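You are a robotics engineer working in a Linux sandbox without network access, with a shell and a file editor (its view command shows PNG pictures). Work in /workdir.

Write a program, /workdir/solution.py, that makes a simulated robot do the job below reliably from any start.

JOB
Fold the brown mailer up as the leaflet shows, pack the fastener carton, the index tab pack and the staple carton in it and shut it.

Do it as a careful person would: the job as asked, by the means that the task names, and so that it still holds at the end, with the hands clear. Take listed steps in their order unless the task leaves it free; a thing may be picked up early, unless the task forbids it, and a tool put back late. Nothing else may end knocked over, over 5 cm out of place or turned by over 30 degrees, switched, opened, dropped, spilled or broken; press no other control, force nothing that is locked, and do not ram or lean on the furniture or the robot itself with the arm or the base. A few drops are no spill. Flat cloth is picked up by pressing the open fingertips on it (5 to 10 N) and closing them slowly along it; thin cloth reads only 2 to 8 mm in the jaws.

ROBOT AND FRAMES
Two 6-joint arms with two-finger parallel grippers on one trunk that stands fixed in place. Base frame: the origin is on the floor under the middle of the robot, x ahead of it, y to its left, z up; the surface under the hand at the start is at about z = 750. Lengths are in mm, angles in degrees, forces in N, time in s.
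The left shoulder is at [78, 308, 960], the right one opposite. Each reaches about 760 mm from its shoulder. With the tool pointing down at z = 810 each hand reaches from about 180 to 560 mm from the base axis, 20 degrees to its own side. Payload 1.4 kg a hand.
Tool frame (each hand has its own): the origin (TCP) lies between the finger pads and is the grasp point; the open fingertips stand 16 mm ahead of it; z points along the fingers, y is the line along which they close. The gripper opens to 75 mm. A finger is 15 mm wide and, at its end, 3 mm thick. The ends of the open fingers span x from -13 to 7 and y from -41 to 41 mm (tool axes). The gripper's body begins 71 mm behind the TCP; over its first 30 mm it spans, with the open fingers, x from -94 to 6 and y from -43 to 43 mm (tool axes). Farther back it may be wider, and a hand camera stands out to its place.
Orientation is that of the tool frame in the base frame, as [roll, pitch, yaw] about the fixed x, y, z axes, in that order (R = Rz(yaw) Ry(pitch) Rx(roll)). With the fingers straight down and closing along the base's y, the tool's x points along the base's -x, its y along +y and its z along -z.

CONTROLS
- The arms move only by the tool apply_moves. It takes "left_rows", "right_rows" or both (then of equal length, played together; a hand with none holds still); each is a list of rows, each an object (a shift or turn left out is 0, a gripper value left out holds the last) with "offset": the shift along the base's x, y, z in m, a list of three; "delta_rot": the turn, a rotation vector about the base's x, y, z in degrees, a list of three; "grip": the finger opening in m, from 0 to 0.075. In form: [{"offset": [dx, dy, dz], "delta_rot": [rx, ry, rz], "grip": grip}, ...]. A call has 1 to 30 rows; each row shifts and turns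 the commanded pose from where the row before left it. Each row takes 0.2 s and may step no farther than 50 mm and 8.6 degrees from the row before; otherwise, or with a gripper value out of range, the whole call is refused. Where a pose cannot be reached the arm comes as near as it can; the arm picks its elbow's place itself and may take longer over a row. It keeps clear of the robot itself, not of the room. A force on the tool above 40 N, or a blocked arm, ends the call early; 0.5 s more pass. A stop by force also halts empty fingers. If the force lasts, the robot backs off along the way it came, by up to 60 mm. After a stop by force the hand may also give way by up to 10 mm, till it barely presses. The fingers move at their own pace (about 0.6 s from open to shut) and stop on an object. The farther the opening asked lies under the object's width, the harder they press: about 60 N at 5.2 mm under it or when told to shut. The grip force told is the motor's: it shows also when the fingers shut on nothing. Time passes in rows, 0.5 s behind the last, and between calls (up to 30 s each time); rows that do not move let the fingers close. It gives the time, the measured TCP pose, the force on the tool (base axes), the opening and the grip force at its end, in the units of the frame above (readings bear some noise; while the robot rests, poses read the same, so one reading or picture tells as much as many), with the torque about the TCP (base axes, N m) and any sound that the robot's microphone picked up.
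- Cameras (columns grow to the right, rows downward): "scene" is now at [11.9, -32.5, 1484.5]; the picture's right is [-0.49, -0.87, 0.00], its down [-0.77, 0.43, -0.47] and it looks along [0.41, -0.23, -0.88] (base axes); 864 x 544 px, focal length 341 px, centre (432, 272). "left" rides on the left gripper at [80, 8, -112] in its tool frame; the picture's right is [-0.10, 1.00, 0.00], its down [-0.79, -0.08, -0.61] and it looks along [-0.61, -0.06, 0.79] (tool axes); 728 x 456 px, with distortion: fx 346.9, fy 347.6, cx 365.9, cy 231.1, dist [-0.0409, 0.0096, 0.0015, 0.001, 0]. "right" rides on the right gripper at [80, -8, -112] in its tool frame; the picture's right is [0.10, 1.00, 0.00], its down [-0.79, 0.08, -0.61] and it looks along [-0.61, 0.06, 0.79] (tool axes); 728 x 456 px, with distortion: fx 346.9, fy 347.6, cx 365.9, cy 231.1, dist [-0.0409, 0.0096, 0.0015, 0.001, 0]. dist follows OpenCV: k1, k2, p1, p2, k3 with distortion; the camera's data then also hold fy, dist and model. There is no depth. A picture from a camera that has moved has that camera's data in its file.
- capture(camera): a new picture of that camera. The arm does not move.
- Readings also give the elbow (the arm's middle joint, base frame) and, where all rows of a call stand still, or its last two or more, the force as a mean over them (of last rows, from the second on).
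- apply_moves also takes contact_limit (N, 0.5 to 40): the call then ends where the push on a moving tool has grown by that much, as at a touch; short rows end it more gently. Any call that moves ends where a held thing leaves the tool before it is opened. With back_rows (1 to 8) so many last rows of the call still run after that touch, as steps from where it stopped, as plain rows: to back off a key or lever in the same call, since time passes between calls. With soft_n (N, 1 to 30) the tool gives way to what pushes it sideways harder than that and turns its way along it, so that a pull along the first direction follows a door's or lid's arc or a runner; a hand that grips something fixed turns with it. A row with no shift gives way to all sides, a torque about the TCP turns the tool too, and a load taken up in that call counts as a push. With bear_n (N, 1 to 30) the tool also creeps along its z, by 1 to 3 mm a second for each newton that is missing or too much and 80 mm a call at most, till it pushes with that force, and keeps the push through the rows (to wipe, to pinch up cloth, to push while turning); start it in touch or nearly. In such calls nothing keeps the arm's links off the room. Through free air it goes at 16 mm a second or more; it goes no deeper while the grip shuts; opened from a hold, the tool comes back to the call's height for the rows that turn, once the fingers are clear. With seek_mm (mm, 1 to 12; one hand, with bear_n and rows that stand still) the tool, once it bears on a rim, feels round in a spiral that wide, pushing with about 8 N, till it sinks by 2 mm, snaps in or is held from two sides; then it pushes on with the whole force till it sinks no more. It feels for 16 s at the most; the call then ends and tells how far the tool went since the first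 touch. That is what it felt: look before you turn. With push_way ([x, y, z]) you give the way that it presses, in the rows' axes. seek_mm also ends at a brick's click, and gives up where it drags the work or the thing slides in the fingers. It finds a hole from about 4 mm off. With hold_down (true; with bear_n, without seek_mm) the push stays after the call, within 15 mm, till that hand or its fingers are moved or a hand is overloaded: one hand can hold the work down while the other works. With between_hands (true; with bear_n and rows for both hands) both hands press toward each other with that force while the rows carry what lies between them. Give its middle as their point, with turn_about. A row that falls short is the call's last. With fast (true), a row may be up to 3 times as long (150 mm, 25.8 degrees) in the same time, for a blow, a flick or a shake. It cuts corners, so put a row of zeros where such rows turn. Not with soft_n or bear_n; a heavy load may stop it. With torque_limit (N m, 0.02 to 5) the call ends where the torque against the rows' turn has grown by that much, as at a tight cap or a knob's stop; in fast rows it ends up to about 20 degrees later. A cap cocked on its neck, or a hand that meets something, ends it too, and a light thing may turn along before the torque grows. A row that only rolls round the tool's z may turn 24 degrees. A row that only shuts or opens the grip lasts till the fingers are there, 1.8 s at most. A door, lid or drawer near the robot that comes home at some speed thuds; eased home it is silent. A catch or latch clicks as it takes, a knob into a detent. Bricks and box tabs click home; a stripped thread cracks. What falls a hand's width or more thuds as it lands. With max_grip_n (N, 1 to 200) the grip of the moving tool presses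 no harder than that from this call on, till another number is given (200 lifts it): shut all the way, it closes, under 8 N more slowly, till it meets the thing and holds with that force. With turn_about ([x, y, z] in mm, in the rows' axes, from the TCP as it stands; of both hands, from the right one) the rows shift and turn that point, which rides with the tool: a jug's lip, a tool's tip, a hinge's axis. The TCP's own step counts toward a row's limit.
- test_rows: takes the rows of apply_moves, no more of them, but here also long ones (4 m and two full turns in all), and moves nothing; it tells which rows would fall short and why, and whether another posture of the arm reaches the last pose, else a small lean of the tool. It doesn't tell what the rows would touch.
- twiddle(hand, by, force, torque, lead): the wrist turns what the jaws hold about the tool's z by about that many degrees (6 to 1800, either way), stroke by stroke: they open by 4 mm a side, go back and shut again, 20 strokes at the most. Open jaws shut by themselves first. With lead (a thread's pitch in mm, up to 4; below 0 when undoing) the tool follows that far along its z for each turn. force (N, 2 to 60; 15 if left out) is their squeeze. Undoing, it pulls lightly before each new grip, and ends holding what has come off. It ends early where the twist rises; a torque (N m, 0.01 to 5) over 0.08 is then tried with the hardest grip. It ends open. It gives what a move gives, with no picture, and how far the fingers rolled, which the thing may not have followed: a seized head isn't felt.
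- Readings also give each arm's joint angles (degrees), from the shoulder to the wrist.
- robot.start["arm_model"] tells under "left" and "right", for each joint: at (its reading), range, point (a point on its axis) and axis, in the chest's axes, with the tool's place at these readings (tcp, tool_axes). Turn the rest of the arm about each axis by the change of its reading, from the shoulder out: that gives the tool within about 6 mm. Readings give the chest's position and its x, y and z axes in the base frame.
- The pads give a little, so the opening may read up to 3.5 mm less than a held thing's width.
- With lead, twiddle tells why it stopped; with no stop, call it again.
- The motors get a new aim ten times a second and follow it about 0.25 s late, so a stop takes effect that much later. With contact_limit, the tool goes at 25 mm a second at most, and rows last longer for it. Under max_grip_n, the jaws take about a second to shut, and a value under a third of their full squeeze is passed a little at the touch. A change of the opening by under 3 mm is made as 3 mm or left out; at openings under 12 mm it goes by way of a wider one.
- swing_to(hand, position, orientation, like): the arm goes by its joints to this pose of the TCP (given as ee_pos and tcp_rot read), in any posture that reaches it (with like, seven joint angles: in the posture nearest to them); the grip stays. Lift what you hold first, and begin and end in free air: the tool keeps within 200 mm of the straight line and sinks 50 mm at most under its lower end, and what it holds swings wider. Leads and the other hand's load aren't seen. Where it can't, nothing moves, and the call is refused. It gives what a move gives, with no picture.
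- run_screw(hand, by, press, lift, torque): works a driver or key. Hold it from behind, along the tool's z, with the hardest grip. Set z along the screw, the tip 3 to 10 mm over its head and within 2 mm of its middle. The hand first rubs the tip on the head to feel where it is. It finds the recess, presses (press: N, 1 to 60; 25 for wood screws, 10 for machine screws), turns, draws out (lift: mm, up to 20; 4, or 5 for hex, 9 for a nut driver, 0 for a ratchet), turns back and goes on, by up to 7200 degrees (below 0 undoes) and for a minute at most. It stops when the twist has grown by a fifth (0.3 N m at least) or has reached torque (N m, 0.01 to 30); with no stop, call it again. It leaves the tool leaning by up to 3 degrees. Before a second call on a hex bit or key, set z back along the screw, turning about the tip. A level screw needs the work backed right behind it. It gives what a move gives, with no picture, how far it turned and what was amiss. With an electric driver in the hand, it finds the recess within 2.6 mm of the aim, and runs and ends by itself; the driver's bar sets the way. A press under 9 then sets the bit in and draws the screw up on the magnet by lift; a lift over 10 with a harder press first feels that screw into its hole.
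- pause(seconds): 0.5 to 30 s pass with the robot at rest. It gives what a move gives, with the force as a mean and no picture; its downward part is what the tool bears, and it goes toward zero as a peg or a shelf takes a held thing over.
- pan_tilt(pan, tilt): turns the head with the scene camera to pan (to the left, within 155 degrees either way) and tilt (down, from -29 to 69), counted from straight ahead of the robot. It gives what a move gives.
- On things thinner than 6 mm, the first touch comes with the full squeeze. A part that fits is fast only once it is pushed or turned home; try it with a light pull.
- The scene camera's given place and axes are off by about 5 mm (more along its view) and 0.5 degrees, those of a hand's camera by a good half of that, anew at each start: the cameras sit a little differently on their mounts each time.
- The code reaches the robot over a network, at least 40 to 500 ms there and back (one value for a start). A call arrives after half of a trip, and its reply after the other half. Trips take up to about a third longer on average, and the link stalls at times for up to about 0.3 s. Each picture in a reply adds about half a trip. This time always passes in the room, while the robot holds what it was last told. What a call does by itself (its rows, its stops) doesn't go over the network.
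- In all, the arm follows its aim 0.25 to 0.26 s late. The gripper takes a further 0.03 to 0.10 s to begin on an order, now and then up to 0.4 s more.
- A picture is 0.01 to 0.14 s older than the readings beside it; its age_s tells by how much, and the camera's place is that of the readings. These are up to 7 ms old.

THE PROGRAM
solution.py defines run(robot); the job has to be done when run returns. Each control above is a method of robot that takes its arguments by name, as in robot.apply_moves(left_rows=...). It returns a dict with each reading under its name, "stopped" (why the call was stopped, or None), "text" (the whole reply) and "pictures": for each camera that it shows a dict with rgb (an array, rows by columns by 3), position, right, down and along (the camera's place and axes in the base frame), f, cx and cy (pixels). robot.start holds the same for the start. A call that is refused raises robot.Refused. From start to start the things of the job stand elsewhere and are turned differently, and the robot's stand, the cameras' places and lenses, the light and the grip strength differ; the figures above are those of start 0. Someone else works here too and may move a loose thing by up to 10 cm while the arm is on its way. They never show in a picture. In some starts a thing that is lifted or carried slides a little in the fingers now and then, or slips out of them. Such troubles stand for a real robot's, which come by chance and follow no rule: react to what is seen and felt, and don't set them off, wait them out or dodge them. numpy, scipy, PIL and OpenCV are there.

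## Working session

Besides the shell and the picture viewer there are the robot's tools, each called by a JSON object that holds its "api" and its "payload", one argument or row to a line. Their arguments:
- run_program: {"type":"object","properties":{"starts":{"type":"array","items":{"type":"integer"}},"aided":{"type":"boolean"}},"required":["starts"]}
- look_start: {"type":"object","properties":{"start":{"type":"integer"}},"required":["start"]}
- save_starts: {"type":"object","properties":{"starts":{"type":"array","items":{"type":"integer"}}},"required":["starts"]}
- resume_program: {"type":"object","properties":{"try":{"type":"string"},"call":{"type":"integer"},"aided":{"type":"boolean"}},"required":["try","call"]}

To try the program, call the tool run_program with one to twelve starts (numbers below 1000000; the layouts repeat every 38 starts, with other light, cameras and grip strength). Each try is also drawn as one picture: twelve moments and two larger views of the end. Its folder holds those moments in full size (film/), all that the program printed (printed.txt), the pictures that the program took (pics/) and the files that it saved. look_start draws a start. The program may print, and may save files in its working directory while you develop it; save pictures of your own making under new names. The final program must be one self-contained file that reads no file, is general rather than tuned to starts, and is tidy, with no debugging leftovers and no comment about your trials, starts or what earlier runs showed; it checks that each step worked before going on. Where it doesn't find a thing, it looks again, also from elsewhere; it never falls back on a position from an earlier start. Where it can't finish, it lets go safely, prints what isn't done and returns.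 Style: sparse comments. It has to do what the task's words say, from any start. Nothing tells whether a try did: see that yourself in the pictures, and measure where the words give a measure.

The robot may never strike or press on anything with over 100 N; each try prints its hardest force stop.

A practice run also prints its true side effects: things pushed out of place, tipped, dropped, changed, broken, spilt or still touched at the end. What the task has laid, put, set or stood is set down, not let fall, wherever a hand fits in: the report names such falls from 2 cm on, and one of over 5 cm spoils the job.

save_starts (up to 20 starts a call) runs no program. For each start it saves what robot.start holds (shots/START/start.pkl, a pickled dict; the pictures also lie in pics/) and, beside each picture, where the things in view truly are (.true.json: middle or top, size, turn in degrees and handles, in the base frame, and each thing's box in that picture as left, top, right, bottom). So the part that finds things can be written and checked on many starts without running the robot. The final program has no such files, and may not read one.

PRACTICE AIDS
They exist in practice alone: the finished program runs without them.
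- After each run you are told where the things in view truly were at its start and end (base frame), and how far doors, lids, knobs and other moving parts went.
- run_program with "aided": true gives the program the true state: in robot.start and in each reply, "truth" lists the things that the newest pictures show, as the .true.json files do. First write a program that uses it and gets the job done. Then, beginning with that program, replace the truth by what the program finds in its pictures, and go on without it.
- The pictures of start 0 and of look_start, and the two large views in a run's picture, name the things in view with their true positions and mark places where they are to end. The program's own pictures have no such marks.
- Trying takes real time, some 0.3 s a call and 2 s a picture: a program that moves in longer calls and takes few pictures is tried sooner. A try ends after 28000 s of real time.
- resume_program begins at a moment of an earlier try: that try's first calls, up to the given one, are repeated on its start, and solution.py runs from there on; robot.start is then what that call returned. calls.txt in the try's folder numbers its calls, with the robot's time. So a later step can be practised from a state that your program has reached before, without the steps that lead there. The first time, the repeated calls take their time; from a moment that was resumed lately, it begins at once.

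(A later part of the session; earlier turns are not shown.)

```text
truly, at the end (base frame, mm): brown mailer middle [413.0, -108.0, 751.0], turned -81.0 degrees; brown mailer inside top [417.0, -107.0, 753.0], turned -81.0 degrees; staple carton middle [415.0, -115.0, 794.0], turned -77.0 degrees; brown mailer right front ear middle [396.0, -202.0, 785.0], turned to 89.5 degrees (shut 90.0, open 0.0); brown mailer right wall top middle [428.0, -197.0, 821.0], turned to 84.4 degrees (shut 90.0, open 0.0); brown mailer right outer wall middle [428.0, -200.0, 786.0], turned to 89.6 degrees (shut 90.0, open 0.0); brown mailer right inner wall middle [427.0, -193.0, 787.0], turned to 95.0 degrees (shut 90.0, open 0.0); goods board middle [390.0, 196.0, 754.0], turned -91.0 degrees; brown mailer right lid wing middle [427.0, -185.0, 793.0], turned to 97.5 degrees (shut 90.0, open 0.0); cleaning drawer middle [313.0, -600.0, 637.0], slid to 0.0 (shut 0.0, open 270.0); brown mailer front wall middle [356.0, -117.0, 786.0], turned to 89.3 degrees (shut 90.0, open 0.0); brown mailer lid middle [414.0, -108.0, 818.0], turned to 91.3 degrees (shut 90.0, open 0.0); dusting cloth middle [583.0, -668.0, 833.0], its own corners [[711.0, -652.0, 825.0], [700.0, -637.0, 830.0], [702.0, -634.0, 836.0], [701.0, -660.0, 841.0]], 27% lying open; index card middle [610.0, 520.0, 751.0], turned -87.0 degrees; brown mailer back wall middle [470.0, -99.0, 786.0], turned to 91.1 degrees (shut 90.0, open 0.0)
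truly, parts that move: brown mailer front wall turns from 90 (shut) to 0 (open) degrees: 0 at the start, 0 to 154 on the way, 89.3 at the end; brown mailer left front ear turns from 90 (shut) to 0 (open) degrees: -0 at the start, -54.8 to 158.5 on the way, 89.7 at the end; brown mailer left outer wall turns from 90 (shut) to 0 (open) degrees: -0 at the start, -1.2 to 90.5 on the way, 89.6 at the end; brown mailer left wall top turns from 90 (shut) to 0 (open) degrees: 0 at the start, 0 to 98 on the way, 84.8 at the end; brown mailer left inner wall turns from 90 (shut) to 0 (open) degrees: 0 at the start, 0 to 110.7 on the way, 94.6 at the end; brown mailer right front ear turns from 90 (shut) to 0 (open) degrees: -0 at the start, -48.9 to 158.8 on the way, 89.5 at the end; brown mailer back wall turns from 90 (shut) to 0 (open) degrees: -0 at the start, -0 to 92.2 on the way, 91.1 at the end; brown mailer left back ear turns from 90 (shut) to 0 (open) degrees: 0 at the start, -0.4 to 161.4 on the way, 89.5 at the end
The mailer is folded, packed and shut.

start 230: the program ran to its end; ended at 1137 s after 507 calls; force stops 0; side effects: none; picture: runs/094_start230/film.png
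truly, at the start (base frame, mm): brown mailer middle [481.0, -269.0, 751.0], turned -79.0 degrees; fastener carton middle [440.0, 90.0, 766.0], turned -93.0 degrees; brown mailer inside top [485.0, -268.0, 753.0], turned -79.0 degrees; index tab pack middle [525.0, 90.0, 766.0], turned -90.0 degrees; staple carton middle [610.0, 90.0, 766.0], turned -87.0 degrees; brown mailer left front ear middle [370.0, -173.0, 751.0], turned to -0.0 degrees (shut 90.0, open 0.0); brown mailer front wall middle [391.0, -287.0, 751.0], turned to 0.0 degrees (shut 90.0, open 0.0); brown mailer left outer wall middle [456.0, -143.0, 751.0], turned to -0.0 degrees (shut 90.0, open 0.0); brown mailer left wall top middle [449.0, -106.0, 751.0], turned to 0.0 degrees (shut 90.0, open 0.0); brown mailer left inner wall middle [441.0, -70.0, 751.0], turned to 0.0 degrees (shut 90.0, open 0.0); brown mailer right front ear middle [415.0, -400.0, 751.0], turned to -0.0 degrees (shut 90.0, open 0.0); brown mailer left back ear middle [547.0, -138.0, 751.0], turned to 0.0 degrees (shut 90.0, open 0.0); brown mailer back wall middle [571.0, -251.0, 751.0], turned to -0.0 degrees (shut 90.0, open 0.0); brown mailer right outer wall middle [506.0, -394.0, 751.0], turned to -0.0 degrees (shut 90.0, open 0.0); brown mailer right wall top middle [513.0, -432.0, 751.0], turned to 0.0 degrees (shut 90.0, open 0.0); brown mailer right inner wall middle [521.0, -468.0, 751.0], turned to 0.0 degrees (shut 90.0, open 0.0)
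truly, at the end (base frame, mm): brown mailer middle [407.0, -102.0, 751.0], turned -82.0 degrees; brown mailer inside top [411.0, -101.0, 753.0], turned -82.0 degrees; staple carton middle [412.0, -116.0, 794.0], turned -80.0 degrees; brown mailer right front ear middle [388.0, -196.0, 785.0], turned to 89.5 degrees (shut 90.0, open 0.0); brown mailer right wall top middle [420.0, -191.0, 821.0], turned to 85.1 degrees (shut 90.0, open 0.0); brown mailer right outer wall middle [420.0, -194.0, 786.0], turned to 89.6 degrees (shut 90.0, open 0.0); brown mailer right inner wall middle [419.0, -187.0, 787.0], turned to 94.2 degrees (shut 90.0, open 0.0); brown mailer right lid wing middle [420.0, -179.0, 793.0], turned to 98.0 degrees (shut 90.0, open 0.0); brown mailer front wall middle [350.0, -110.0, 786.0], turned to 89.3 degrees (shut 90.0, open 0.0); brown mailer lid middle [407.0, -102.0, 818.0], turned to 91.3 degrees (shut 90.0, open 0.0); brown mailer back wall middle [463.0, -94.0, 786.0], turned to 91.1 degrees (shut 90.0, open 0.0)
truly, parts that move: brown mailer left front ear turns from 90 (shut) to 0 (open) degrees: -0 at the start, -55.4 to 159 on the way, 89.6 at the end; brown mailer front wall turns from 90 (shut) to 0 (open) degrees: 0 at the start, 0 to 154.2 on the way, 89.3 at the end; brown mailer left outer wall turns from 90 (shut) to 0 (open) degrees: -0 at the start, -1.5 to 90.5 on the way, 89.6 at the end; brown mailer left wall top turns from 90 (shut) to 0 (open) degrees: 0 at the start, -0.2 to 98.1 on the way, 84.8 at the end; brown mailer left inner wall turns from 90 (shut) to 0 (open) degrees: 0 at the start, 0 to 107.6 on the way, 94.5 at the end; brown mailer right front ear turns from 90 (shut) to 0 (open) degrees: -0 at the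 start, -49.9 to 162 on the way, 89.5 at the end; brown mailer left back ear turns from 90 (shut) to 0 (open) degrees: 0 at the start, 0 to 160.5 on the way, 89.5 at the end; brown mailer back wall turns from 90 (shut) to 0 (open) degrees: -0 at the start, -0 to 92.4 on the way, 91.1 at the end
The mailer is folded, packed and shut.

start 231: the program ran to its end; ended at 1001 s after 520 calls; force stops 0; side effects: none; picture: runs/094_start231/film.png
truly, at the start (base frame, mm): brown mailer middle [498.0, -301.0, 751.0], turned -58.0 degrees; fastener carton middle [390.0, 90.0, 766.0], turned -93.0 degrees; brown mailer inside top [502.0, -299.0, 753.0], turned -58.0 degrees; index tab pack middle [475.0, 90.0, 766.0], turned -90.0 degrees; staple carton middle [560.0, 90.0, 766.0], turned -87.0 degrees; brown mailer left front ear middle [360.0, -252.0, 751.0], turned to -0.0 degrees (shut 90.0, open 0.0); brown mailer left wall top middle [409.0, -161.0, 751.0], turned to 0.0 degrees (shut 90.0, open 0.0); brown mailer left outer wall middle [430.0, -193.0, 751.0], turned to -0.0 degrees (shut 90.0, open 0.0); brown mailer left inner wall middle [389.0, -129.0, 751.0], turned to 0.0 degrees (shut 90.0, open 0.0); brown mailer front wall middle [421.0, -350.0, 751.0], turned to 0.0 degrees (shut 90.0, open 0.0); brown mailer left back ear middle [513.0, -155.0, 751.0], turned to 0.0 degrees (shut 90.0, open 0.0); brown mailer back wall middle [576.0, -251.0, 751.0], turned to -0.0 degrees (shut 90.0, open 0.0); brown mailer right front ear middle [484.0, -447.0, 751.0], turned to -0.0 degrees (shut 90.0, open 0.0); brown mailer left lid wing middle [594.0, -112.0, 751.0], turned to 0.0 degrees (shut 90.0, open 0.0); brown mailer right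 outer wall middle [567.0, -409.0, 751.0], turned to -0.0 degrees (shut 90.0, open 0.0); brown mailer lid middle [652.0, -203.0, 751.0], turned to 0.0 degrees (shut 90.0, open 0.0)
truly, at the end (base frame, mm): brown mailer middle [388.0, -109.0, 751.0], turned -82.0 degrees; brown mailer inside top [392.0, -109.0, 753.0], turned -82.0 degrees; staple carton middle [395.0, -117.0, 794.0], turned -83.0 degrees; brown mailer right front ear middle [368.0, -203.0, 785.0], turned to 89.5 degrees (shut 90.0, open 0.0); brown mailer right wall top middle [400.0, -199.0, 821.0], turned to 84.3 degrees (shut 90.0, open 0.0); brown mailer right outer wall middle [400.0, -202.0, 786.0], turned to 89.6 degrees (shut 90.0, open 0.0); brown mailer right inner wall middle [399.0, -195.0, 787.0], turned to 95.0 degrees (shut 90.0, open 0.0); brown mailer front wall middle [331.0, -117.0, 786.0], turned to 89.3 degrees (shut 90.0, open 0.0); brown mailer tuck flap middle [334.0, -116.0, 785.0], turned to 88.4 degrees (shut 90.0, open 0.0); brown mailer lid middle [388.0, -109.0, 818.0], turned to 91.3 degrees (shut 90.0, open 0.0); cleaning drawer middle [413.0, -700.0, 637.0], slid to 0.0 (shut 0.0, open 270.0); brown mailer back wall middle [444.0, -102.0, 786.0], turned to 91.1 degrees (shut 90.0, open 0.0)
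truly, parts that move: brown mailer left front ear turns from 90 (shut) to 0 (open) degrees: -0 at the start, -56 to 159.1 on the way, 89.8 at the end; brown mailer left wall top turns from 90 (shut) to 0 (open) degrees: 0 at the start, 0 to 98.1 on the way, 83.7 at the end; brown mailer left outer wall turns from 90 (shut) to 0 (open) degrees: -0 at the start, -1.3 to 90.4 on the way, 89.6 at the end; brown mailer left inner wall turns from 90 (shut) to 0 (open) degrees: 0 at the start, 0 to 109.4 on the way, 95.7 at the end; brown mailer front wall turns from 90 (shut) to 0 (open) degrees: 0 at the start, 0 to 154.4 on the way, 89.3 at the end; brown mailer left back ear turns from 90 (shut) to 0 (open) degrees: 0 at the start, -0.5 to 160.6 on the way, 89.5 at the end; brown mailer back wall turns from 90 (shut) to 0 (open) degrees: -0 at the start, -0 to 92.4 on the way, 91.1 at the end; brown mailer right front ear turns from 90 (shut) to 0 (open) degrees: -0 at the start, -50.1 to 159.2 on the way, 89.5 at the end
The mailer is folded, packed and shut.

start 232: the program ran to its end; ended at 1057 s after 540 calls; force stops 0; side effects: none; picture: runs/094_start232/film.png
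truly, at the start (base frame, mm): brown mailer middle [441.0, -270.0, 751.0], turned -134.0 degrees; fastener carton middle [340.0, 90.0, 766.0], turned -93.0 degrees; brown mailer inside top [444.0, -273.0, 753.0], turned -134.0 degrees; index tab pack middle [425.0, 90.0, 766.0], turned -90.0 degrees; staple carton middle [510.0, 90.0, 766.0], turned -87.0 degrees; brown mailer front wall middle [375.0, -207.0, 751.0], turned to 0.0 degrees (shut 90.0, open 0.0); brown mailer right front ear middle [295.0, -290.0, 751.0], turned to -0.0 degrees (shut 90.0, open 0.0); brown mailer left front ear middle [456.0, -124.0, 751.0], turned to -0.0 degrees (shut 90.0, open 0.0); brown mailer right outer wall middle [352.0, -362.0, 751.0], turned to -0.0 degrees (shut 90.0, open 0.0); brown mailer left outer wall middle [530.0, -178.0, 751.0], turned to -0.0 degrees (shut 90.0, open 0.0); brown mailer right wall top middle [325.0, -389.0, 751.0], turned to 0.0 degrees (shut 90.0, open 0.0); brown mailer back wall middle [507.0, -335.0, 751.0], turned to -0.0 degrees (shut 90.0, open 0.0); brown mailer right inner wall middle [299.0, -416.0, 751.0], turned to 0.0 degrees (shut 90.0, open 0.0); brown mailer left wall top middle [556.0, -151.0, 751.0], turned to 0.0 degrees (shut 90.0, open 0.0); brown mailer right back ear middle [425.0, -416.0, 751.0], turned to 0.0 degrees (shut 90.0, open 0.0); brown mailer left back ear middle [586.0, -251.0, 751.0], turned to 0.0 degrees (shut 90.0, open 0.0)
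truly, at the end (base frame, mm): brown mailer middle [407.0, -109.0, 751.0], turned -81.0 degrees; staple carton middle [410.0, -114.0, 794.0], turned -76.0 degrees; brown mailer right front ear middle [389.0, -203.0, 785.0], turned to 89.5 degrees (shut 90.0, open 0.0); brown mailer right wall top middle [420.0, -198.0, 821.0], turned to 82.5 degrees (shut 90.0, open 0.0); brown mailer right outer wall middle [421.0, -201.0, 786.0], turned to 89.6 degrees (shut 90.0, open 0.0); brown mailer right inner wall middle [420.0, -194.0, 787.0], turned to 96.9 degrees (shut 90.0, open 0.0); brown mailer right lid wing middle [420.0, -188.0, 793.0], turned to 94.4 degrees (shut 90.0, open 0.0); brown mailer front wall middle [350.0, -117.0, 786.0], turned to 89.3 degrees (shut 90.0, open 0.0); brown mailer lid middle [407.0, -109.0, 818.0], turned to 91.3 degrees (shut 90.0, open 0.0); cleaning drawer middle [363.0, -700.0, 637.0], slid to 0.0 (shut 0.0, open 270.0); brown mailer back wall middle [463.0, -100.0, 786.0], turned to 91.1 degrees (shut 90.0, open 0.0)
truly, parts that move: brown mailer front wall turns from 90 (shut) to 0 (open) degrees: 0 at the start, 0 to 154.4 on the way, 89.3 at the end; brown mailer right front ear turns from 90 (shut) to 0 (open) degrees: -0 at the start, -50.3 to 160 on the way, 89.5 at the end; brown mailer left front ear turns from 90 (shut) to 0 (open) degrees: -0 at the start, -56.2 to 158.5 on the way, 89.6 at the end; brown mailer right outer wall turns from 90 (shut) to 0 (open) degrees: -0 at the start, -0 to 90.4 on the way, 89.6 at the end; brown mailer left outer wall turns from 90 (shut) to 0 (open) degrees: -0 at the start, -1.6 to 90.4 on the way, 89.6 at the end; brown mailer right wall top turns from 90 (shut) to 0 (open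) degrees: 0 at the start, -0.2 to 98.1 on the way, 82.5 at the end; brown mailer back wall turns from 90 (shut) to 0 (open) degrees: -0 at the start, -0 to 91.1 on the way, 91.1 at the end; brown mailer right inner wall turns from 90 (shut) to 0 (open) degrees: 0 at the start, 0 to 105.8 on the way, 96.9 at the end
The mailer is folded, packed and shut.

start 233: the program ran to its end; ended at 1020 s after 525 calls; force stops 0; side effects: none; picture: runs/094_start233/film.png
truly, at the start (base frame, mm): brown mailer middle [432.0, -125.0, 751.0], turned -87.0 degrees; fastener carton middle [340.0, 290.0, 766.0], turned -93.0 degrees; brown mailer inside top [436.0, -124.0, 753.0], turned -87.0 degrees; index tab pack middle [425.0, 290.0, 766.0], turned -90.0 degrees; staple carton middle [510.0, 290.0, 766.0], turned -87.0 degrees; brown mailer left front ear middle [335.0, -14.0, 751.0], turned to -0.0 degrees (shut 90.0, open 0.0); goods board middle [425.0, 290.0, 754.0], turned -90.0 degrees; brown mailer front wall middle [341.0, -130.0, 751.0], turned to 0.0 degrees (shut 90.0, open 0.0); brown mailer left inner wall middle [421.0, 78.0, 751.0], turned to 0.0 degrees (shut 90.0, open 0.0); brown mailer left outer wall middle [425.0, 3.0, 751.0], turned to -0.0 degrees (shut 90.0, open 0.0); brown mailer left wall top middle [423.0, 41.0, 751.0], turned to 0.0 degrees (shut 90.0, open 0.0); brown mailer right front ear middle [348.0, -245.0, 751.0], turned to -0.0 degrees (shut 90.0, open 0.0); brown mailer left back ear middle [516.0, -4.0, 751.0], turned to 0.0 degrees (shut 90.0, open 0.0); stationery drawer middle [364.0, 300.0, 637.0], slid to 0.0 (shut 0.0, open 270.0); brown mailer back wall middle [524.0, -119.0, 751.0], turned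 to -0.0 degrees (shut 90.0, open 0.0); brown mailer right outer wall middle [440.0, -252.0, 751.0], turned to -0.0 degrees (shut 90.0, open 0.0)
truly, at the end (base frame, mm): brown mailer middle [404.0, -109.0, 751.0], turned -82.0 degrees; staple carton middle [407.0, -111.0, 794.0], turned -82.0 degrees; goods board middle [425.0, 290.0, 754.0], turned -90.0 degrees; brown mailer right front ear middle [384.0, -203.0, 785.0], turned to 89.5 degrees (shut 90.0, open 0.0); brown mailer right wall top middle [416.0, -198.0, 821.0], turned to 83.4 degrees (shut 90.0, open 0.0); cleaning drawer middle [363.0, -500.0, 637.0], slid to 0.0 (shut 0.0, open 270.0); brown mailer right outer wall middle [416.0, -202.0, 786.0], turned to 89.6 degrees (shut 90.0, open 0.0); brown mailer right inner wall middle [416.0, -195.0, 787.0], turned to 95.9 degrees (shut 90.0, open 0.0); brown mailer right lid wing middle [416.0, -187.0, 793.0], turned to 98.0 degrees (shut 90.0, open 0.0); stationery drawer middle [364.0, 300.0, 637.0], slid to 0.0 (shut 0.0, open 270.0); brown mailer front wall middle [346.0, -117.0, 786.0], turned to 89.3 degrees (shut 90.0, open 0.0); brown mailer lid middle [404.0, -109.0, 818.0], turned to 91.3 degrees (shut 90.0, open 0.0); dusting cloth middle [633.0, -568.0, 833.0], its own corners [[761.0, -552.0, 825.0], [750.0, -537.0, 830.0], [752.0, -534.0, 836.0], [751.0, -560.0, 841.0]], 27% lying open; brown mailer back wall middle [460.0, -101.0, 786.0], turned to 91.1 degrees (shut 90.0, open 0.0)
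truly, parts that move: brown mailer left front ear turns from 90 (shut) to 0 (open) degrees: -0 at the start, -54.9 to 158.3 on the way, 89.5 at the end; brown mailer front wall turns from 90 (shut) to 0 (open) degrees: 0 at the start, 0 to 154 on the way, 89.3 at the end; brown mailer left inner wall turns from 90 (shut) to 0 (open) degrees: 0 at the start, 0 to 109.1 on the way, 94.3 at the end; brown mailer left outer wall turns from 90 (shut) to 0 (open) degrees: -0 at the start, -1 to 90.4 on the way, 89.6 at the end; brown mailer left wall top turns from 90 (shut) to 0 (open) degrees: 0 at the start, 0 to 97.7 on the way, 85.1 at the end; brown mailer right front ear turns from 90 (shut) to 0 (open) degrees: -0 at the start, -50.4 to 164 on the way, 89.5 at the end; brown mailer left back ear turns from 90 (shut) to 0 (open) degrees: 0 at the start, 0 to 162.9 on the way, 89.5 at the end; stationery drawer slides from 0 (shut) to 270 (open) mm: 0 at the start, 0 to 0 on the way, 0 at the end
The mailer is folded, packed and shut.

start 234: the program ran to its end; ended at 1212 s after 537 calls; force stops 0; side effects: none; picture: runs/094_start234/film.png
truly, at the start (base frame, mm): brown mailer middle [433.0, -245.0, 751.0], turned -97.0 degrees; fastener carton middle [390.0, 190.0, 766.0], turned -93.0 degrees; brown mailer inside top [436.0, -246.0, 753.0], turned -97.0 degrees; index tab pack middle [475.0, 190.0, 766.0], turned -90.0 degrees; staple carton middle [560.0, 190.0, 766.0], turned -87.0 degrees; brown mailer left front ear middle [356.0, -120.0, 751.0], turned to -0.0 degrees (shut 90.0, open 0.0); brown mailer front wall middle [341.0, -234.0, 751.0], turned to 0.0 degrees (shut 90.0, open 0.0); brown mailer left outer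 wall middle [448.0, -118.0, 751.0], turned to -0.0 degrees (shut 90.0, open 0.0); brown mailer left wall top middle [452.0, -80.0, 751.0], turned to 0.0 degrees (shut 90.0, open 0.0); brown mailer left inner wall middle [456.0, -43.0, 751.0], turned to 0.0 degrees (shut 90.0, open 0.0); brown mailer right front ear middle [329.0, -349.0, 751.0], turned to -0.0 degrees (shut 90.0, open 0.0); brown mailer left back ear middle [536.0, -141.0, 751.0], turned to 0.0 degrees (shut 90.0, open 0.0); brown mailer back wall middle [524.0, -256.0, 751.0], turned to -0.0 degrees (shut 90.0, open 0.0); brown mailer right outer wall middle [417.0, -372.0, 751.0], turned to -0.0 degrees (shut 90.0, open 0.0); brown mailer right wall top middle [413.0, -410.0, 751.0], turned to 0.0 degrees (shut 90.0, open 0.0); goods board middle [475.0, 190.0, 754.0], turned -90.0 degrees
truly, at the end (base frame, mm): brown mailer middle [400.0, -96.0, 751.0], turned -81.0 degrees; staple carton middle [403.0, -102.0, 794.0], turned -80.0 degrees; brown mailer right front ear middle [383.0, -190.0, 785.0], turned to 89.5 degrees (shut 90.0, open 0.0); brown mailer right wall top middle [415.0, -185.0, 821.0], turned to 86.1 degrees (shut 90.0, open 0.0); brown mailer right outer wall middle [415.0, -188.0, 786.0], turned to 89.6 degrees (shut 90.0, open 0.0); brown mailer right inner wall middle [414.0, -181.0, 787.0], turned to 93.3 degrees (shut 90.0, open 0.0); brown mailer right lid wing middle [414.0, -174.0, 793.0], turned to 95.6 degrees (shut 90.0, open 0.0); cleaning drawer middle [413.0, -600.0, 637.0], slid to 0.0 (shut 0.0, open 270.0); brown mailer front wall middle [343.0, -105.0, 786.0], turned to 89.3 degrees (shut 90.0, open 0.0); brown mailer tuck flap middle [346.0, -105.0, 785.0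], turned to 88.4 degrees (shut 90.0, open 0.0); brown mailer lid middle [400.0, -96.0, 818.0], turned to 91.3 degrees (shut 90.0, open 0.0); goods board middle [475.0, 190.0, 754.0], turned -90.0 degrees; brown mailer back wall middle [456.0, -86.0, 786.0], turned to 91.1 degrees (shut 90.0, open 0.0); stationery drawer middle [414.0, 200.0, 637.0], slid to 0.0 (shut 0.0, open 270.0)
truly, parts that move: brown mailer left front ear turns from 90 (shut) to 0 (open) degrees: -0 at the start, -54.9 to 158.3 on the way, 89.7 at the end; brown mailer front wall turns from 90 (shut) to 0 (open) degrees: 0 at the start, 0 to 154 on the way, 89.3 at the end; brown mailer left outer wall turns from 90 (shut) to 0 (open) degrees: -0 at the start, -1.4 to 90.4 on the way, 89.6 at the end; brown mailer left wall top turns from 90 (shut) to 0 (open) degrees: 0 at the start, -0.1 to 97.1 on the way, 85.2 at the end; brown mailer left inner wall turns from 90 (shut) to 0 (open) degrees: 0 at the start, 0 to 108 on the way, 94.2 at the end; brown mailer right front ear turns from 90 (shut) to 0 (open) degrees: -0 at the start, -50 to 159.9 on the way, 89.5 at the end; brown mailer left back ear turns from 90 (shut) to 0 (open) degrees: 0 at the start, -0.7 to 161.3 on the way, 89.5 at the end; brown mailer back wall turns from 90 (shut) to 0 (open) degrees: -0 at the start, -0 to 92 on the way, 91.1 at the end
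The mailer is folded, packed and shut.

start 235: the program ran to its end; ended at 1296 s after 530 calls; force stops 0; side effects: none; picture: runs/094_start235/film.png
truly, at the start (base frame, mm): brown mailer middle [325.0, -214.0, 751.0], turned -99.0 degrees; fastener carton middle [340.0, 140.0, 766.0], turned -93.0 degrees; brown mailer inside top [329.0, -215.0, 753.0], turned -99.0 degrees; index tab pack middle [425.0, 140.0, 766.0], turned -90.0 degrees; staple carton middle [510.0, 140.0, 766.0], turned -87.0 degrees; brown mailer left front ear middle [254.0, -86.0, 751.0], turned to -0.0 degrees (shut 90.0, open 0.0); brown mailer front wall middle [235.0, -200.0, 751.0], turned to 0.0 degrees (shut 90.0, open 0.0); brown mailer left outer wall middle [346.0, -88.0, 751.0], turned to -0.0 degrees (shut 90.0, open 0.0); brown mailer left wall top middle [352.0, -51.0, 751.0], turned to 0.0 degrees (shut 90.0, open 0.0); brown mailer left back ear middle [433.0, -115.0, 751.0], turned to 0.0 degrees (shut 90.0, open 0.0); brown mailer back wall middle [416.0, -229.0, 751.0], turned to -0.0 degrees (shut 90.0, open 0.0); brown mailer left inner wall middle [358.0, -14.0, 751.0], turned to 0.0 degrees (shut 90.0, open 0.0); brown mailer right front ear middle [217.0, -314.0, 751.0], turned to -0.0 degrees (shut 90.0, open 0.0); brown mailer right outer wall middle [305.0, -341.0, 751.0], turned to -0.0 degrees (shut 90.0, open 0.0); brown mailer right back ear middle [396.0, -343.0, 751.0], turned to 0.0 degrees (shut 90.0, open 0.0); brown mailer left lid wing middle [523.0, -137.0, 751.0], turned to 0.0 degrees (shut 90.0, open 0.0)
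truly, at the end (base frame, mm): brown mailer middle [385.0, -99.0, 751.0], turned -79.0 degrees; staple carton middle [389.0, -101.0, 794.0], turned -79.0 degrees; brown mailer right front ear middle [371.0, -193.0, 785.0], turned to 89.6 degrees (shut 90.0, open 0.0); brown mailer right wall top middle [402.0, -187.0, 821.0], turned to 82.6 degrees (shut 90.0, open 0.0); brown mailer right outer wall middle [403.0, -190.0, 786.0], turned to 89.6 degrees (shut 90.0, open 0.0); brown mailer right inner wall middle [402.0, -184.0, 787.0], turned to 96.7 degrees (shut 90.0, open 0.0); brown mailer right lid wing middle [402.0, -177.0, 793.0], turned to 94.7 degrees (shut 90.0, open 0.0); brown mailer front wall middle [328.0, -110.0, 786.0], turned to 89.3 degrees (shut 90.0, open 0.0); brown mailer lid middle [385.0, -99.0, 818.0], turned to 91.3 degrees (shut 90.0, open 0.0); cleaning drawer middle [363.0, -650.0, 637.0], slid to 0.0 (shut 0.0, open 270.0); goods board middle [425.0, 140.0, 754.0], turned -90.0 degrees; brown mailer back wall middle [440.0, -88.0, 786.0], turned to 91.1 degrees (shut 90.0, open 0.0)
truly, parts that move: brown mailer left front ear turns from 90 (shut) to 0 (open) degrees: -0 at the start, -54.8 to 157.8 on the way, 89.7 at the end; brown mailer front wall turns from 90 (shut) to 0 (open) degrees: 0 at the start, 0 to 154 on the way, 89.3 at the end; brown mailer left outer wall turns from 90 (shut) to 0 (open) degrees: -0 at the start, -1.6 to 90.4 on the way, 89.6 at the end; brown mailer left wall top turns from 90 (shut) to 0 (open) degrees: 0 at the start, -0.5 to 98 on the way, 86.2 at the end; brown mailer left back ear turns from 90 (shut) to 0 (open) degrees: 0 at the start, -0.9 to 161.5 on the way, 89.5 at the end; brown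 mailer back wall turns from 90 (shut) to 0 (open) degrees: -0 at the start, -0 to 91.9 on the way, 91.1 at the end; brown mailer left inner wall turns from 90 (shut) to 0 (open) degrees: 0 at the start, -0.3 to 108.5 on the way, 93.2 at the end; brown mailer right front ear turns from 90 (shut) to 0 (open) degrees: -0 at the start, -49.8 to 161.9 on the way, 89.6 at the end
The mailer is folded, packed and shut.
```

```bash
cd /workdir && cmp solution.py old/solution_094.py && echo same; grep -c swing_to runs/094_*/calls.txt | tr '\n' ' '; echo; sed -n '/    def find_goods/,/    def crease_wing/p' solution.py | head -130; ls runs/094_start226/pics | grep png | tail -75 | head -40 | tr '\n' ' '
```

```text
same
runs/094_start224/calls.txt:4 runs/094_start225/calls.txt:0 runs/094_start226/calls.txt:1 runs/094_start227/calls.txt:1 runs/094_start228/calls.txt:1 runs/094_start229/calls.txt:1 runs/094_start230/calls.txt:0 runs/094_start231/calls.txt:2 runs/094_start232/calls.txt:1 runs/094_start233/calls.txt:0 runs/094_start234/calls.txt:1 runs/094_start235/calls.txt:3 
    def find_goods(self, name):
        for pan in (-15, 15, 40, -45):
            self.turn_head(pan)
            C = find_carton(self.rig.look('scene'), name, TABLE + BOARD, (430, 50), 450)
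            if C is not None:
                break
        if pan != -15:
            self.turn_head(-15)
        if C is None:
            raise Trouble(f'the {name} is nowhere to be seen')
        return C

    def in_box(self, C):
        return (np.abs(apply(inv(self.M), C[:3, 3])[:2]) < (95, 65)).all()

    def shows_inside(self, name):
        """Whether a carton's colour shows on the stack in the box."""
        size = GOODS[name][0]
        level = shifted(self.M, (0, 0, self.level + size[2]))
        top = self.rig.look('scene').from_above(level, np.arange(-80., 81), np.arange(-52., 53))
        return coloured(top, name).sum() > .15 * size[0] * size[1]

    def grasp(self, name, C):
        """The left hand's pose across a carton's width."""
        C = C if -112 < yaw_of(C) <= 68 else C @ frame(R=rz(180))
        for side in range(0, 17, 2):
            for turn in (0, 8, -8, 16, -16):
                G = C @ frame(R=rz(turn))
                R = stance(CARTON_LEAN, side * np.sign(G[0, 1]), 0)
                T = G @ frame(vec(-4, 0, 2.5 + sind(side) * (GOODS[name][0][1] / 2 + 9)) - R @ TIP, R)
                q = inverse('left', shifted(T, (0, 0, 20)))
                if slack(q) > 8 and q[2] > 40:
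                    return T
        raise Trouble(f'the {name} is out of reach')

    def pick(self, name, C):
        rig, arm, width = self.rig, self.rig.arms['left'], GOODS[name][0][1]
        arm.point = TIP

        def look():
            return find_carton(rig.look('left'), name, TABLE + BOARD, C[:2, 3], 150)

        for turn in range(7):
            T = self.grasp(name, C)
            roll = inverse('left', T)[5]
            T = frame(T[:3, 3], rz(np.clip(roll, -85, 85) - roll) @ T[:3, :3])
            rig.swing({'left': (self.aloft('left', T @ frame((18, 0, -100)), 90), 75)})
            before, C = C, look()
            if C is None:
                self.park('left')
                C = self.find_goods(name)
                continue
            if gap(before, C)[0] > 25:
                continue
            T = self.grasp(name, C)
            above = To(shifted(T, (0, 0, 26)), width + 18)
            rig.move('left', above)
            rig.settle('left')
            seen = look()
            if turn > 2 if seen is None else (np.abs(apply(inv(C), seen[:3, 3])[:2]) < (12, 7)).all():
                rig.move('left', To(T, speed=40), To(shifted(T, (0, 0, -BOARD - 2)), speed=18))
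                sunk = apply(T, TIP)[2] - apply(arm.pose, TIP)[2]
                if sunk > -5:
                    T = shifted(T, (0, 0, 2.5 - sunk))
                    rig.move('left', To(T, speed=20))
                    rig.settle('left', within=3.5, tries=2)
                    rig.squeeze = 12
                    rig.move('left', *[To(T, 0, speed=300)] * 7)
                    if abs(arm.opening - width) < 5:
                        self.picked_at = T
                        rig.move('left', To(shifted(T, (0, 0, 15)), speed=40),
                                 To(self.aloft('left', shifted(T, (-15, max(150 - T[1, 3], 0), 0)), 45)))
                        return
                    self.release(width + 18)
            rig.move('left', above)
            self.rise('left')
        raise Trouble(f'the {name} does not get into the hand')

    def release(self, opening):
        T = self.rig.arms['left'].goal
        self.rig.move('left', To(T, speed=20), *[To(T, opening, speed=300)] * 4, To(shifted(T, (0, 0, 25)), speed=50))
        self.rig.squeeze, self.picked_at = 200, None

    def set_box(self):
        """Sets the box where the left hand can reach into it."""
        if not self.held:
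            self.locate('lid')
        if not near(self.M, PACK_PLACE, 20, 7):
            self.hold_wall(1)
            self.free('left')
            self.carry('right', PACK_PLACE)
            self.free('right')
            self.locate('lid')

    def deliver(self, name):
        """Sets the held carton down on the stack in the box, unless it has slipped out on the way."""
        rig, arm, width = self.rig, self.rig.arms['left'], GOODS[name][0][1]

        def at(u, v, z, **how):
            return self.to('left', (u - 4, v + 2, z), (CARTON_LEAN, 3, 0), **how)

        self.locate()
        way = [at(-290, -10, 78), at(-190, -25, 108), at(-90, -20, 108), at(0, 0, 108)]
        rig.move('left', *way)
        self.locate()
        rig.move('left', at(0, 0, 108, speed=60))
        rig.settle('left')
        if arm.opening > width - 5:
            rig.move('left', at(0, 0, self.level + 15, speed=70))
            rig.settle('left')
            rig.move('left', at(0, 0, self.level + 3, speed=20), at(0, 0, self.level + 3, push=(0, 0, -3), speed=20))
        self.release(width + 8)
        rig.move('left', at(0, 0, 108), *way[::-1])
        self.park('left')

    def pack(self, name):
        self.set_box()
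        for _ in range(5):
            C = None if self.shows_inside(name) else self.find_goods(name)
            if C is None or self.in_box(C):
                self.level += GOODS[name][0][2]
                return
            self.pick(name, C)
            self.deliver(name)
        raise Trouble(f'the {name} keeps slipping from the fingers')

    # ------------------------------------------------------------ the lid

    def crease_wing(self, s):
417_left.png 422_scene.png 424_scene.png 435_scene.png 436_scene.png 437_scene.png 439_scene.png 441_left.png 444_scene.png 446_left.png 449_scene.png 451_left.png 454_scene.png 456_left.png 459_scene.png 461_left.png 464_scene.png 466_left.png 469_scene.png 471_left.png 474_scene.png 475_scene.png 476_scene.png 477_scene.png 479_scene.png 481_left.png 484_scene.png 486_left.png 489_scene.png 491_left.png 494_scene.png 496_left.png 499_scene.png 501_left.png 504_scene.png 506_left.png 509_scene.png 511_left.png 514_scene.png 515_scene.png 
```

```bash
cd /workdir && cmp solution.py old/solution_094.py && echo same; wc -l solution.py; ls runs/094_start226/pics | tail -30; tail -30 runs/094_start226/printed.txt
```

```text
same
1996 solution.py
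559_scene.json
559_scene.png
561_left.json
561_left.png
564_scene.json
564_scene.png
566_left.json
566_left.png
569_scene.json
569_scene.png
571_left.json
571_left.png
574_scene.json
574_scene.png
576_left.json
576_left.png
579_scene.json
579_scene.png
581_left.json
581_left.png
584_scene.json
584_scene.png
586_left.json
586_left.png
589_scene.json
589_scene.png
591_left.json
591_left.png
594_scene.json
594_scene.png
Trouble with packing the index tab pack: the index tab pack does not get into the hand.
Trouble with packing the index tab pack: the index tab pack does not get into the hand.
Trouble with packing the index tab pack: the index tab pack does not get into the hand.
Trouble with packing the index tab pack: the index tab pack does not get into the hand.
Not done: packing the index tab pack, packing the staple carton, the right wing, the tuck flap, the left wing, shutting the lid.
```

View /workdir/runs/094_start226/pics/441_left.png

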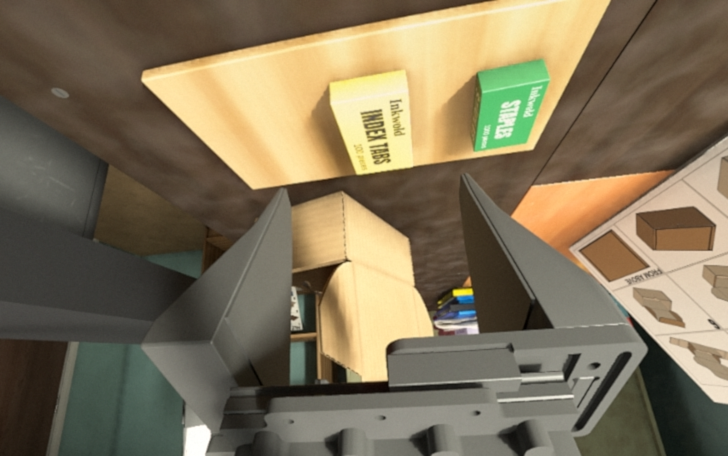

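```bash
cd /workdir && ls src dev && grep -n "def find_carton" -A95 solution.py
```

```text
dev:
D.pkl
__pycache__
blank.py
bot.py
build.py
bw.pkl
bw.py
bw2.py
bw3.py
bw4.py
c1.py
c2.py
c3.py
c4.py
c5.py
cal2.py
cal3.py
cal4.py
calres.py
driver.py
dry.py
f1.py
f2.py
f3.py
f4.py
f5.py
f6.py
f7.py
f8.py
f9.py
f_drag.py
fake.py
g
g1.py
g2.py
g3.py
g4.py
g5.py
g6.py
g7.py
g8.py
geo.py
grip.py
kin.py
lagfit.py
lib.py
m0.jpg
m12.jpg
m24.jpg
m36.jpg
o
o2
opt.py
peelsum.py
pk.py
plan1.py
poses.pkl
probe.pkl
probe1.py
probe2.pkl
probe3.py
probe4.py
probeb.pkl
probeb2.pkl
r
resume.py
seat.sh
show.py
spheres.pkl
stiff.pkl
stiff.py
sub.py
sv.py
sv2.py
t1.py
t2.py
t3.py
t4.py
t_a.py
t_back.py
t_c.py
t_c2.py
t_fit.py
t_lid.py
t_lid2.py
t_pics.py
t_room.py
tab.py
tops.py
v.png
v1.py
v2.png
v2.py
v214.png
views.pkl
vis.py
x_drift.py
x_ear.py
x_fault.py
x_peel.py
x_peel2.py
x_peel3.py
x_peel4.py
x_peel5.py

src:
__pycache__
a_base.py
b_box.py
c_cam.py
d_rig.py
dbg.py
e_job.py
723:def find_carton(view, name, level, near, within):
724-    """The frame of a lying carton's underside, by the outline of its colour; None where it doesn't show."""
725-    size = GOODS[name][0]
726-    mask = coloured(view.soft, name) & (view.hidden < .5)
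727-    mask = cv2.morphologyEx(mask.astype(np.uint8), cv2.MORPH_OPEN, np.ones((2, 2), np.uint8))
728-    glare = (view.soft[..., 2] > 140) & (view.soft[..., 2] > .88 * view.soft[..., 0])
729-    best = (4.5, None)
730-    for joined, bridge in ((mask, 3), (mask | glare, 3), (mask, 9), (mask, 19)):
731-        labels = cv2.connectedComponents(cv2.dilate(joined, np.ones((bridge, bridge), np.uint8)))[1] * mask
732-        for k in 1 + np.flatnonzero(np.bincount(labels.ravel())[1:] > 40):
733-            hull = cv2.convexHull(np.argwhere(labels == k)[:, ::-1].astype(np.float32))[:, 0] - .5
734-            centre, (a, b), turn = cv2.minAreaRect(view.on_level(hull, level + size[2])[:, :2].astype(np.float32))
735-            farthest = hull[(hull @ COMPASS.T).argmax(0)]
736-            free = view.shows(farthest + 3 * COMPASS)
737-            if not (.7 < max(a, b) / size[0] < 1.6 and .6 < min(a, b) / size[1] < 2 and free.sum() > 20
738-                    and np.linalg.norm(np.subtract(centre, near)) < within):
739-                continue
740-
741-            def miss(x):
742-                r = (view.project(apply(flat(*x, level), corners(size))) @ COMPASS.T).max(0) - (farthest * COMPASS).sum(1) - .5
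743-                return np.where(r > 0, r / 2, r)[free]
744-
745-            fit = least_squares(miss, (*centre, turn + 90 * (b > a)), loss='soft_l1', f_scale=.7)
746-            misfit = np.abs(fit.fun).mean() * np.linalg.norm(view.T[:3, 3] - (*centre, level)) / view.f[0]
747-            if misfit < best[0]:
748-                best = (misfit, flat(*fit.x, level))
749-    return best[1]
750-
751-
752-# ---------------------------------------------------------------- moving the arms
753-
754-class To:
755-    """A place on a hand's way: the tool's pose, the opening, the push (N) and the speed (mm a second)."""
756-
757-    def __init__(self, T, grip=None, push=(0, 0, 0), speed=120):
758-        self.T, self.grip, self.push, self.speed = T, grip, vec(*push), speed
759-
760-
761-def route(A, stops, about):
762-    rows = []
763-    for B in stops:
764-        grip = A.grip if B.grip is None else B.grip
765-        pace = B.speed / 5
766-        far = np.linalg.norm(apply(B.T, about) - apply(A.T, about))
767-        n = int(np.ceil(max(1, far / pace, gap(A.T, B.T)[1] / min(7, pace / 1.5), abs(grip - A.grip) / max(pace, 12),
768-                            np.linalg.norm(B.push - A.push) / max(pace / 2, 2.5))))
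769-        rows += [To(blend(A.T, B.T, t, about), A.grip + (grip - A.grip) * t, A.push + (B.push - A.push) * t)
770-                 for t in np.arange(1, n + 1) / n]
771-        A = rows[-1]
772-    return rows
773-
774-
775-class Rig:
776-    def __init__(self, robot):
777-        self.robot = robot
778-        self.arms = {h: Arm(h, robot.start) for h in HANDS}
779-        self.clicks = 0
780-        self.squeeze = 200
781-        self.sightings = []
782-        self.tips = []
783-        self.scene_error = np.eye(4)
784-        self.misfit = np.inf
785-
786-    def call(self, name, **args):
787-        try:
788-            reply = getattr(self.robot, name)(**args)
789-        except self.robot.Refused as refusal:
790-            for arm in self.arms.values():
791-                arm.stay()
792-            raise Trouble(f'{name} was refused: {refusal}') from None
793-        self.clicks += sum(line.count('click') for line in reply['text'].split('\n') if line.startswith('heard'))
794-        return reply
795-
796-    def here(self, hand):
797-        arm = self.arms[hand]
798-        return To(arm.goal, arm.grip, arm.push)
799-
800-    def play(self, paths):
801-        """Plays rows of (true pose, grip) with each joint led by its friction."""
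802-        n = max(map(len, paths.values()))
803-        plans = {}
804-        for h, path in paths.items():
805-            arm = self.arms[h]
806-            aim, way, plan = arm.aim, arm.way, []
807-            for row in path + path[-1:] * (n - len(path)):
808-                q = arm.joints_for(row.T)
809-                if slack(q) < -1:
810-                    raise Trouble(f'the {h} arm cannot reach {row.T[:3, 3].round()} (joints {q.round()})')
811-                way = np.clip(way + (q - aim) / .12, -1, 1)
812-                aim = q
813-                plan.append((aim, way, row.grip, row.push))
814-            plans[h] = plan
815-        self.send(plans)
816-
817-    def send(self, plans):
818-        """Plays steps of (joints, way, grip, push); where a thing merely slips from the jaws, it goes on."""
```

```bash
cd /workdir && grep -n "find_carton" solution.py; grep -n "does not get into the hand" -B90 -A10 solution.py
```

```text
723:def find_carton(view, name, level, near, within):
1686:            C = find_carton(self.rig.look('scene'), name, TABLE + BOARD, (430, 50), 450)
1723:            return find_carton(rig.look('left'), name, TABLE + BOARD, C[:2, 3], 150)
1669-        walls = ('back', 'front', 'right back ear', 'right front ear')
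1670-        self.free('right')
1671-        self.locate(*walls)
1672-        self.hold_wall(-1)
1673-        self.carry('left', WALL_PLACE)
1674-        self.locate(*walls)
1675-        self.hold_wall(-1)
1676-        self.press('left', 8)
1677-        self.locate(*walls)
1678-        self.wedge_side(1)
1679-        self.roll_side(1)
1680-
1681-    # ------------------------------------------------------------ the goods
1682-
1683-    def find_goods(self, name):
1684-        for pan in (-15, 15, 40, -45):
1685-            self.turn_head(pan)
1686-            C = find_carton(self.rig.look('scene'), name, TABLE + BOARD, (430, 50), 450)
1687-            if C is not None:
1688-                break
1689-        if pan != -15:
1690-            self.turn_head(-15)
1691-        if C is None:
1692-            raise Trouble(f'the {name} is nowhere to be seen')
1693-        return C
1694-
1695-    def in_box(self, C):
1696-        return (np.abs(apply(inv(self.M), C[:3, 3])[:2]) < (95, 65)).all()
1697-
1698-    def shows_inside(self, name):
1699-        """Whether a carton's colour shows on the stack in the box."""
1700-        size = GOODS[name][0]
1701-        level = shifted(self.M, (0, 0, self.level + size[2]))
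1702-        top = self.rig.look('scene').from_above(level, np.arange(-80., 81), np.arange(-52., 53))
1703-        return coloured(top, name).sum() > .15 * size[0] * size[1]
1704-
1705-    def grasp(self, name, C):
1706-        """The left hand's pose across a carton's width."""
1707-        C = C if -112 < yaw_of(C) <= 68 else C @ frame(R=rz(180))
1708-        for side in range(0, 17, 2):
1709-            for turn in (0, 8, -8, 16, -16):
1710-                G = C @ frame(R=rz(turn))
1711-                R = stance(CARTON_LEAN, side * np.sign(G[0, 1]), 0)
1712-                T = G @ frame(vec(-4, 0, 2.5 + sind(side) * (GOODS[name][0][1] / 2 + 9)) - R @ TIP, R)
1713-                q = inverse('left', shifted(T, (0, 0, 20)))
1714-                if slack(q) > 8 and q[2] > 40:
1715-                    return T
1716-        raise Trouble(f'the {name} is out of reach')
1717-
1718-    def pick(self, name, C):
1719-        rig, arm, width = self.rig, self.rig.arms['left'], GOODS[name][0][1]
1720-        arm.point = TIP
1721-
1722-        def look():
1723-            return find_carton(rig.look('left'), name, TABLE + BOARD, C[:2, 3], 150)
1724-
1725-        for turn in range(7):
1726-            T = self.grasp(name, C)
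1727-            roll = inverse('left', T)[5]
1728-            T = frame(T[:3, 3], rz(np.clip(roll, -85, 85) - roll) @ T[:3, :3])
1729-            rig.swing({'left': (self.aloft('left', T @ frame((18, 0, -100)), 90), 75)})
1730-            before, C = C, look()
1731-            if C is None:
1732-                self.park('left')
1733-                C = self.find_goods(name)
1734-                continue
1735-            if gap(before, C)[0] > 25:
1736-                continue
1737-            T = self.grasp(name, C)
1738-            above = To(shifted(T, (0, 0, 26)), width + 18)
1739-            rig.move('left', above)
1740-            rig.settle('left')
1741-            seen = look()
1742-            if turn > 2 if seen is None else (np.abs(apply(inv(C), seen[:3, 3])[:2]) < (12, 7)).all():
1743-                rig.move('left', To(T, speed=40), To(shifted(T, (0, 0, -BOARD - 2)), speed=18))
1744-                sunk = apply(T, TIP)[2] - apply(arm.pose, TIP)[2]
1745-                if sunk > -5:
1746-                    T = shifted(T, (0, 0, 2.5 - sunk))
1747-                    rig.move('left', To(T, speed=20))
1748-                    rig.settle('left', within=3.5, tries=2)
1749-                    rig.squeeze = 12
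1750-                    rig.move('left', *[To(T, 0, speed=300)] * 7)
1751-                    if abs(arm.opening - width) < 5:
1752-                        self.picked_at = T
1753-                        rig.move('left', To(shifted(T, (0, 0, 15)), speed=40),
1754-                                 To(self.aloft('left', shifted(T, (-15, max(150 - T[1, 3], 0), 0)), 45)))
1755-                        return
1756-                    self.release(width + 18)
1757-            rig.move('left', above)
1758-            self.rise('left')
1759:        raise Trouble(f'the {name} does not get into the hand')
1760-
1761-    def release(self, opening):
1762-        T = self.rig.arms['left'].goal
1763-        self.rig.move('left', To(T, speed=20), *[To(T, opening, speed=300)] * 4, To(shifted(T, (0, 0, 25)), speed=50))
1764-        self.rig.squeeze, self.picked_at = 200, None
1765-
1766-    def set_box(self):
1767-        """Sets the box where the left hand can reach into it."""
1768-        if not self.held:
1769-            self.locate('lid')
```

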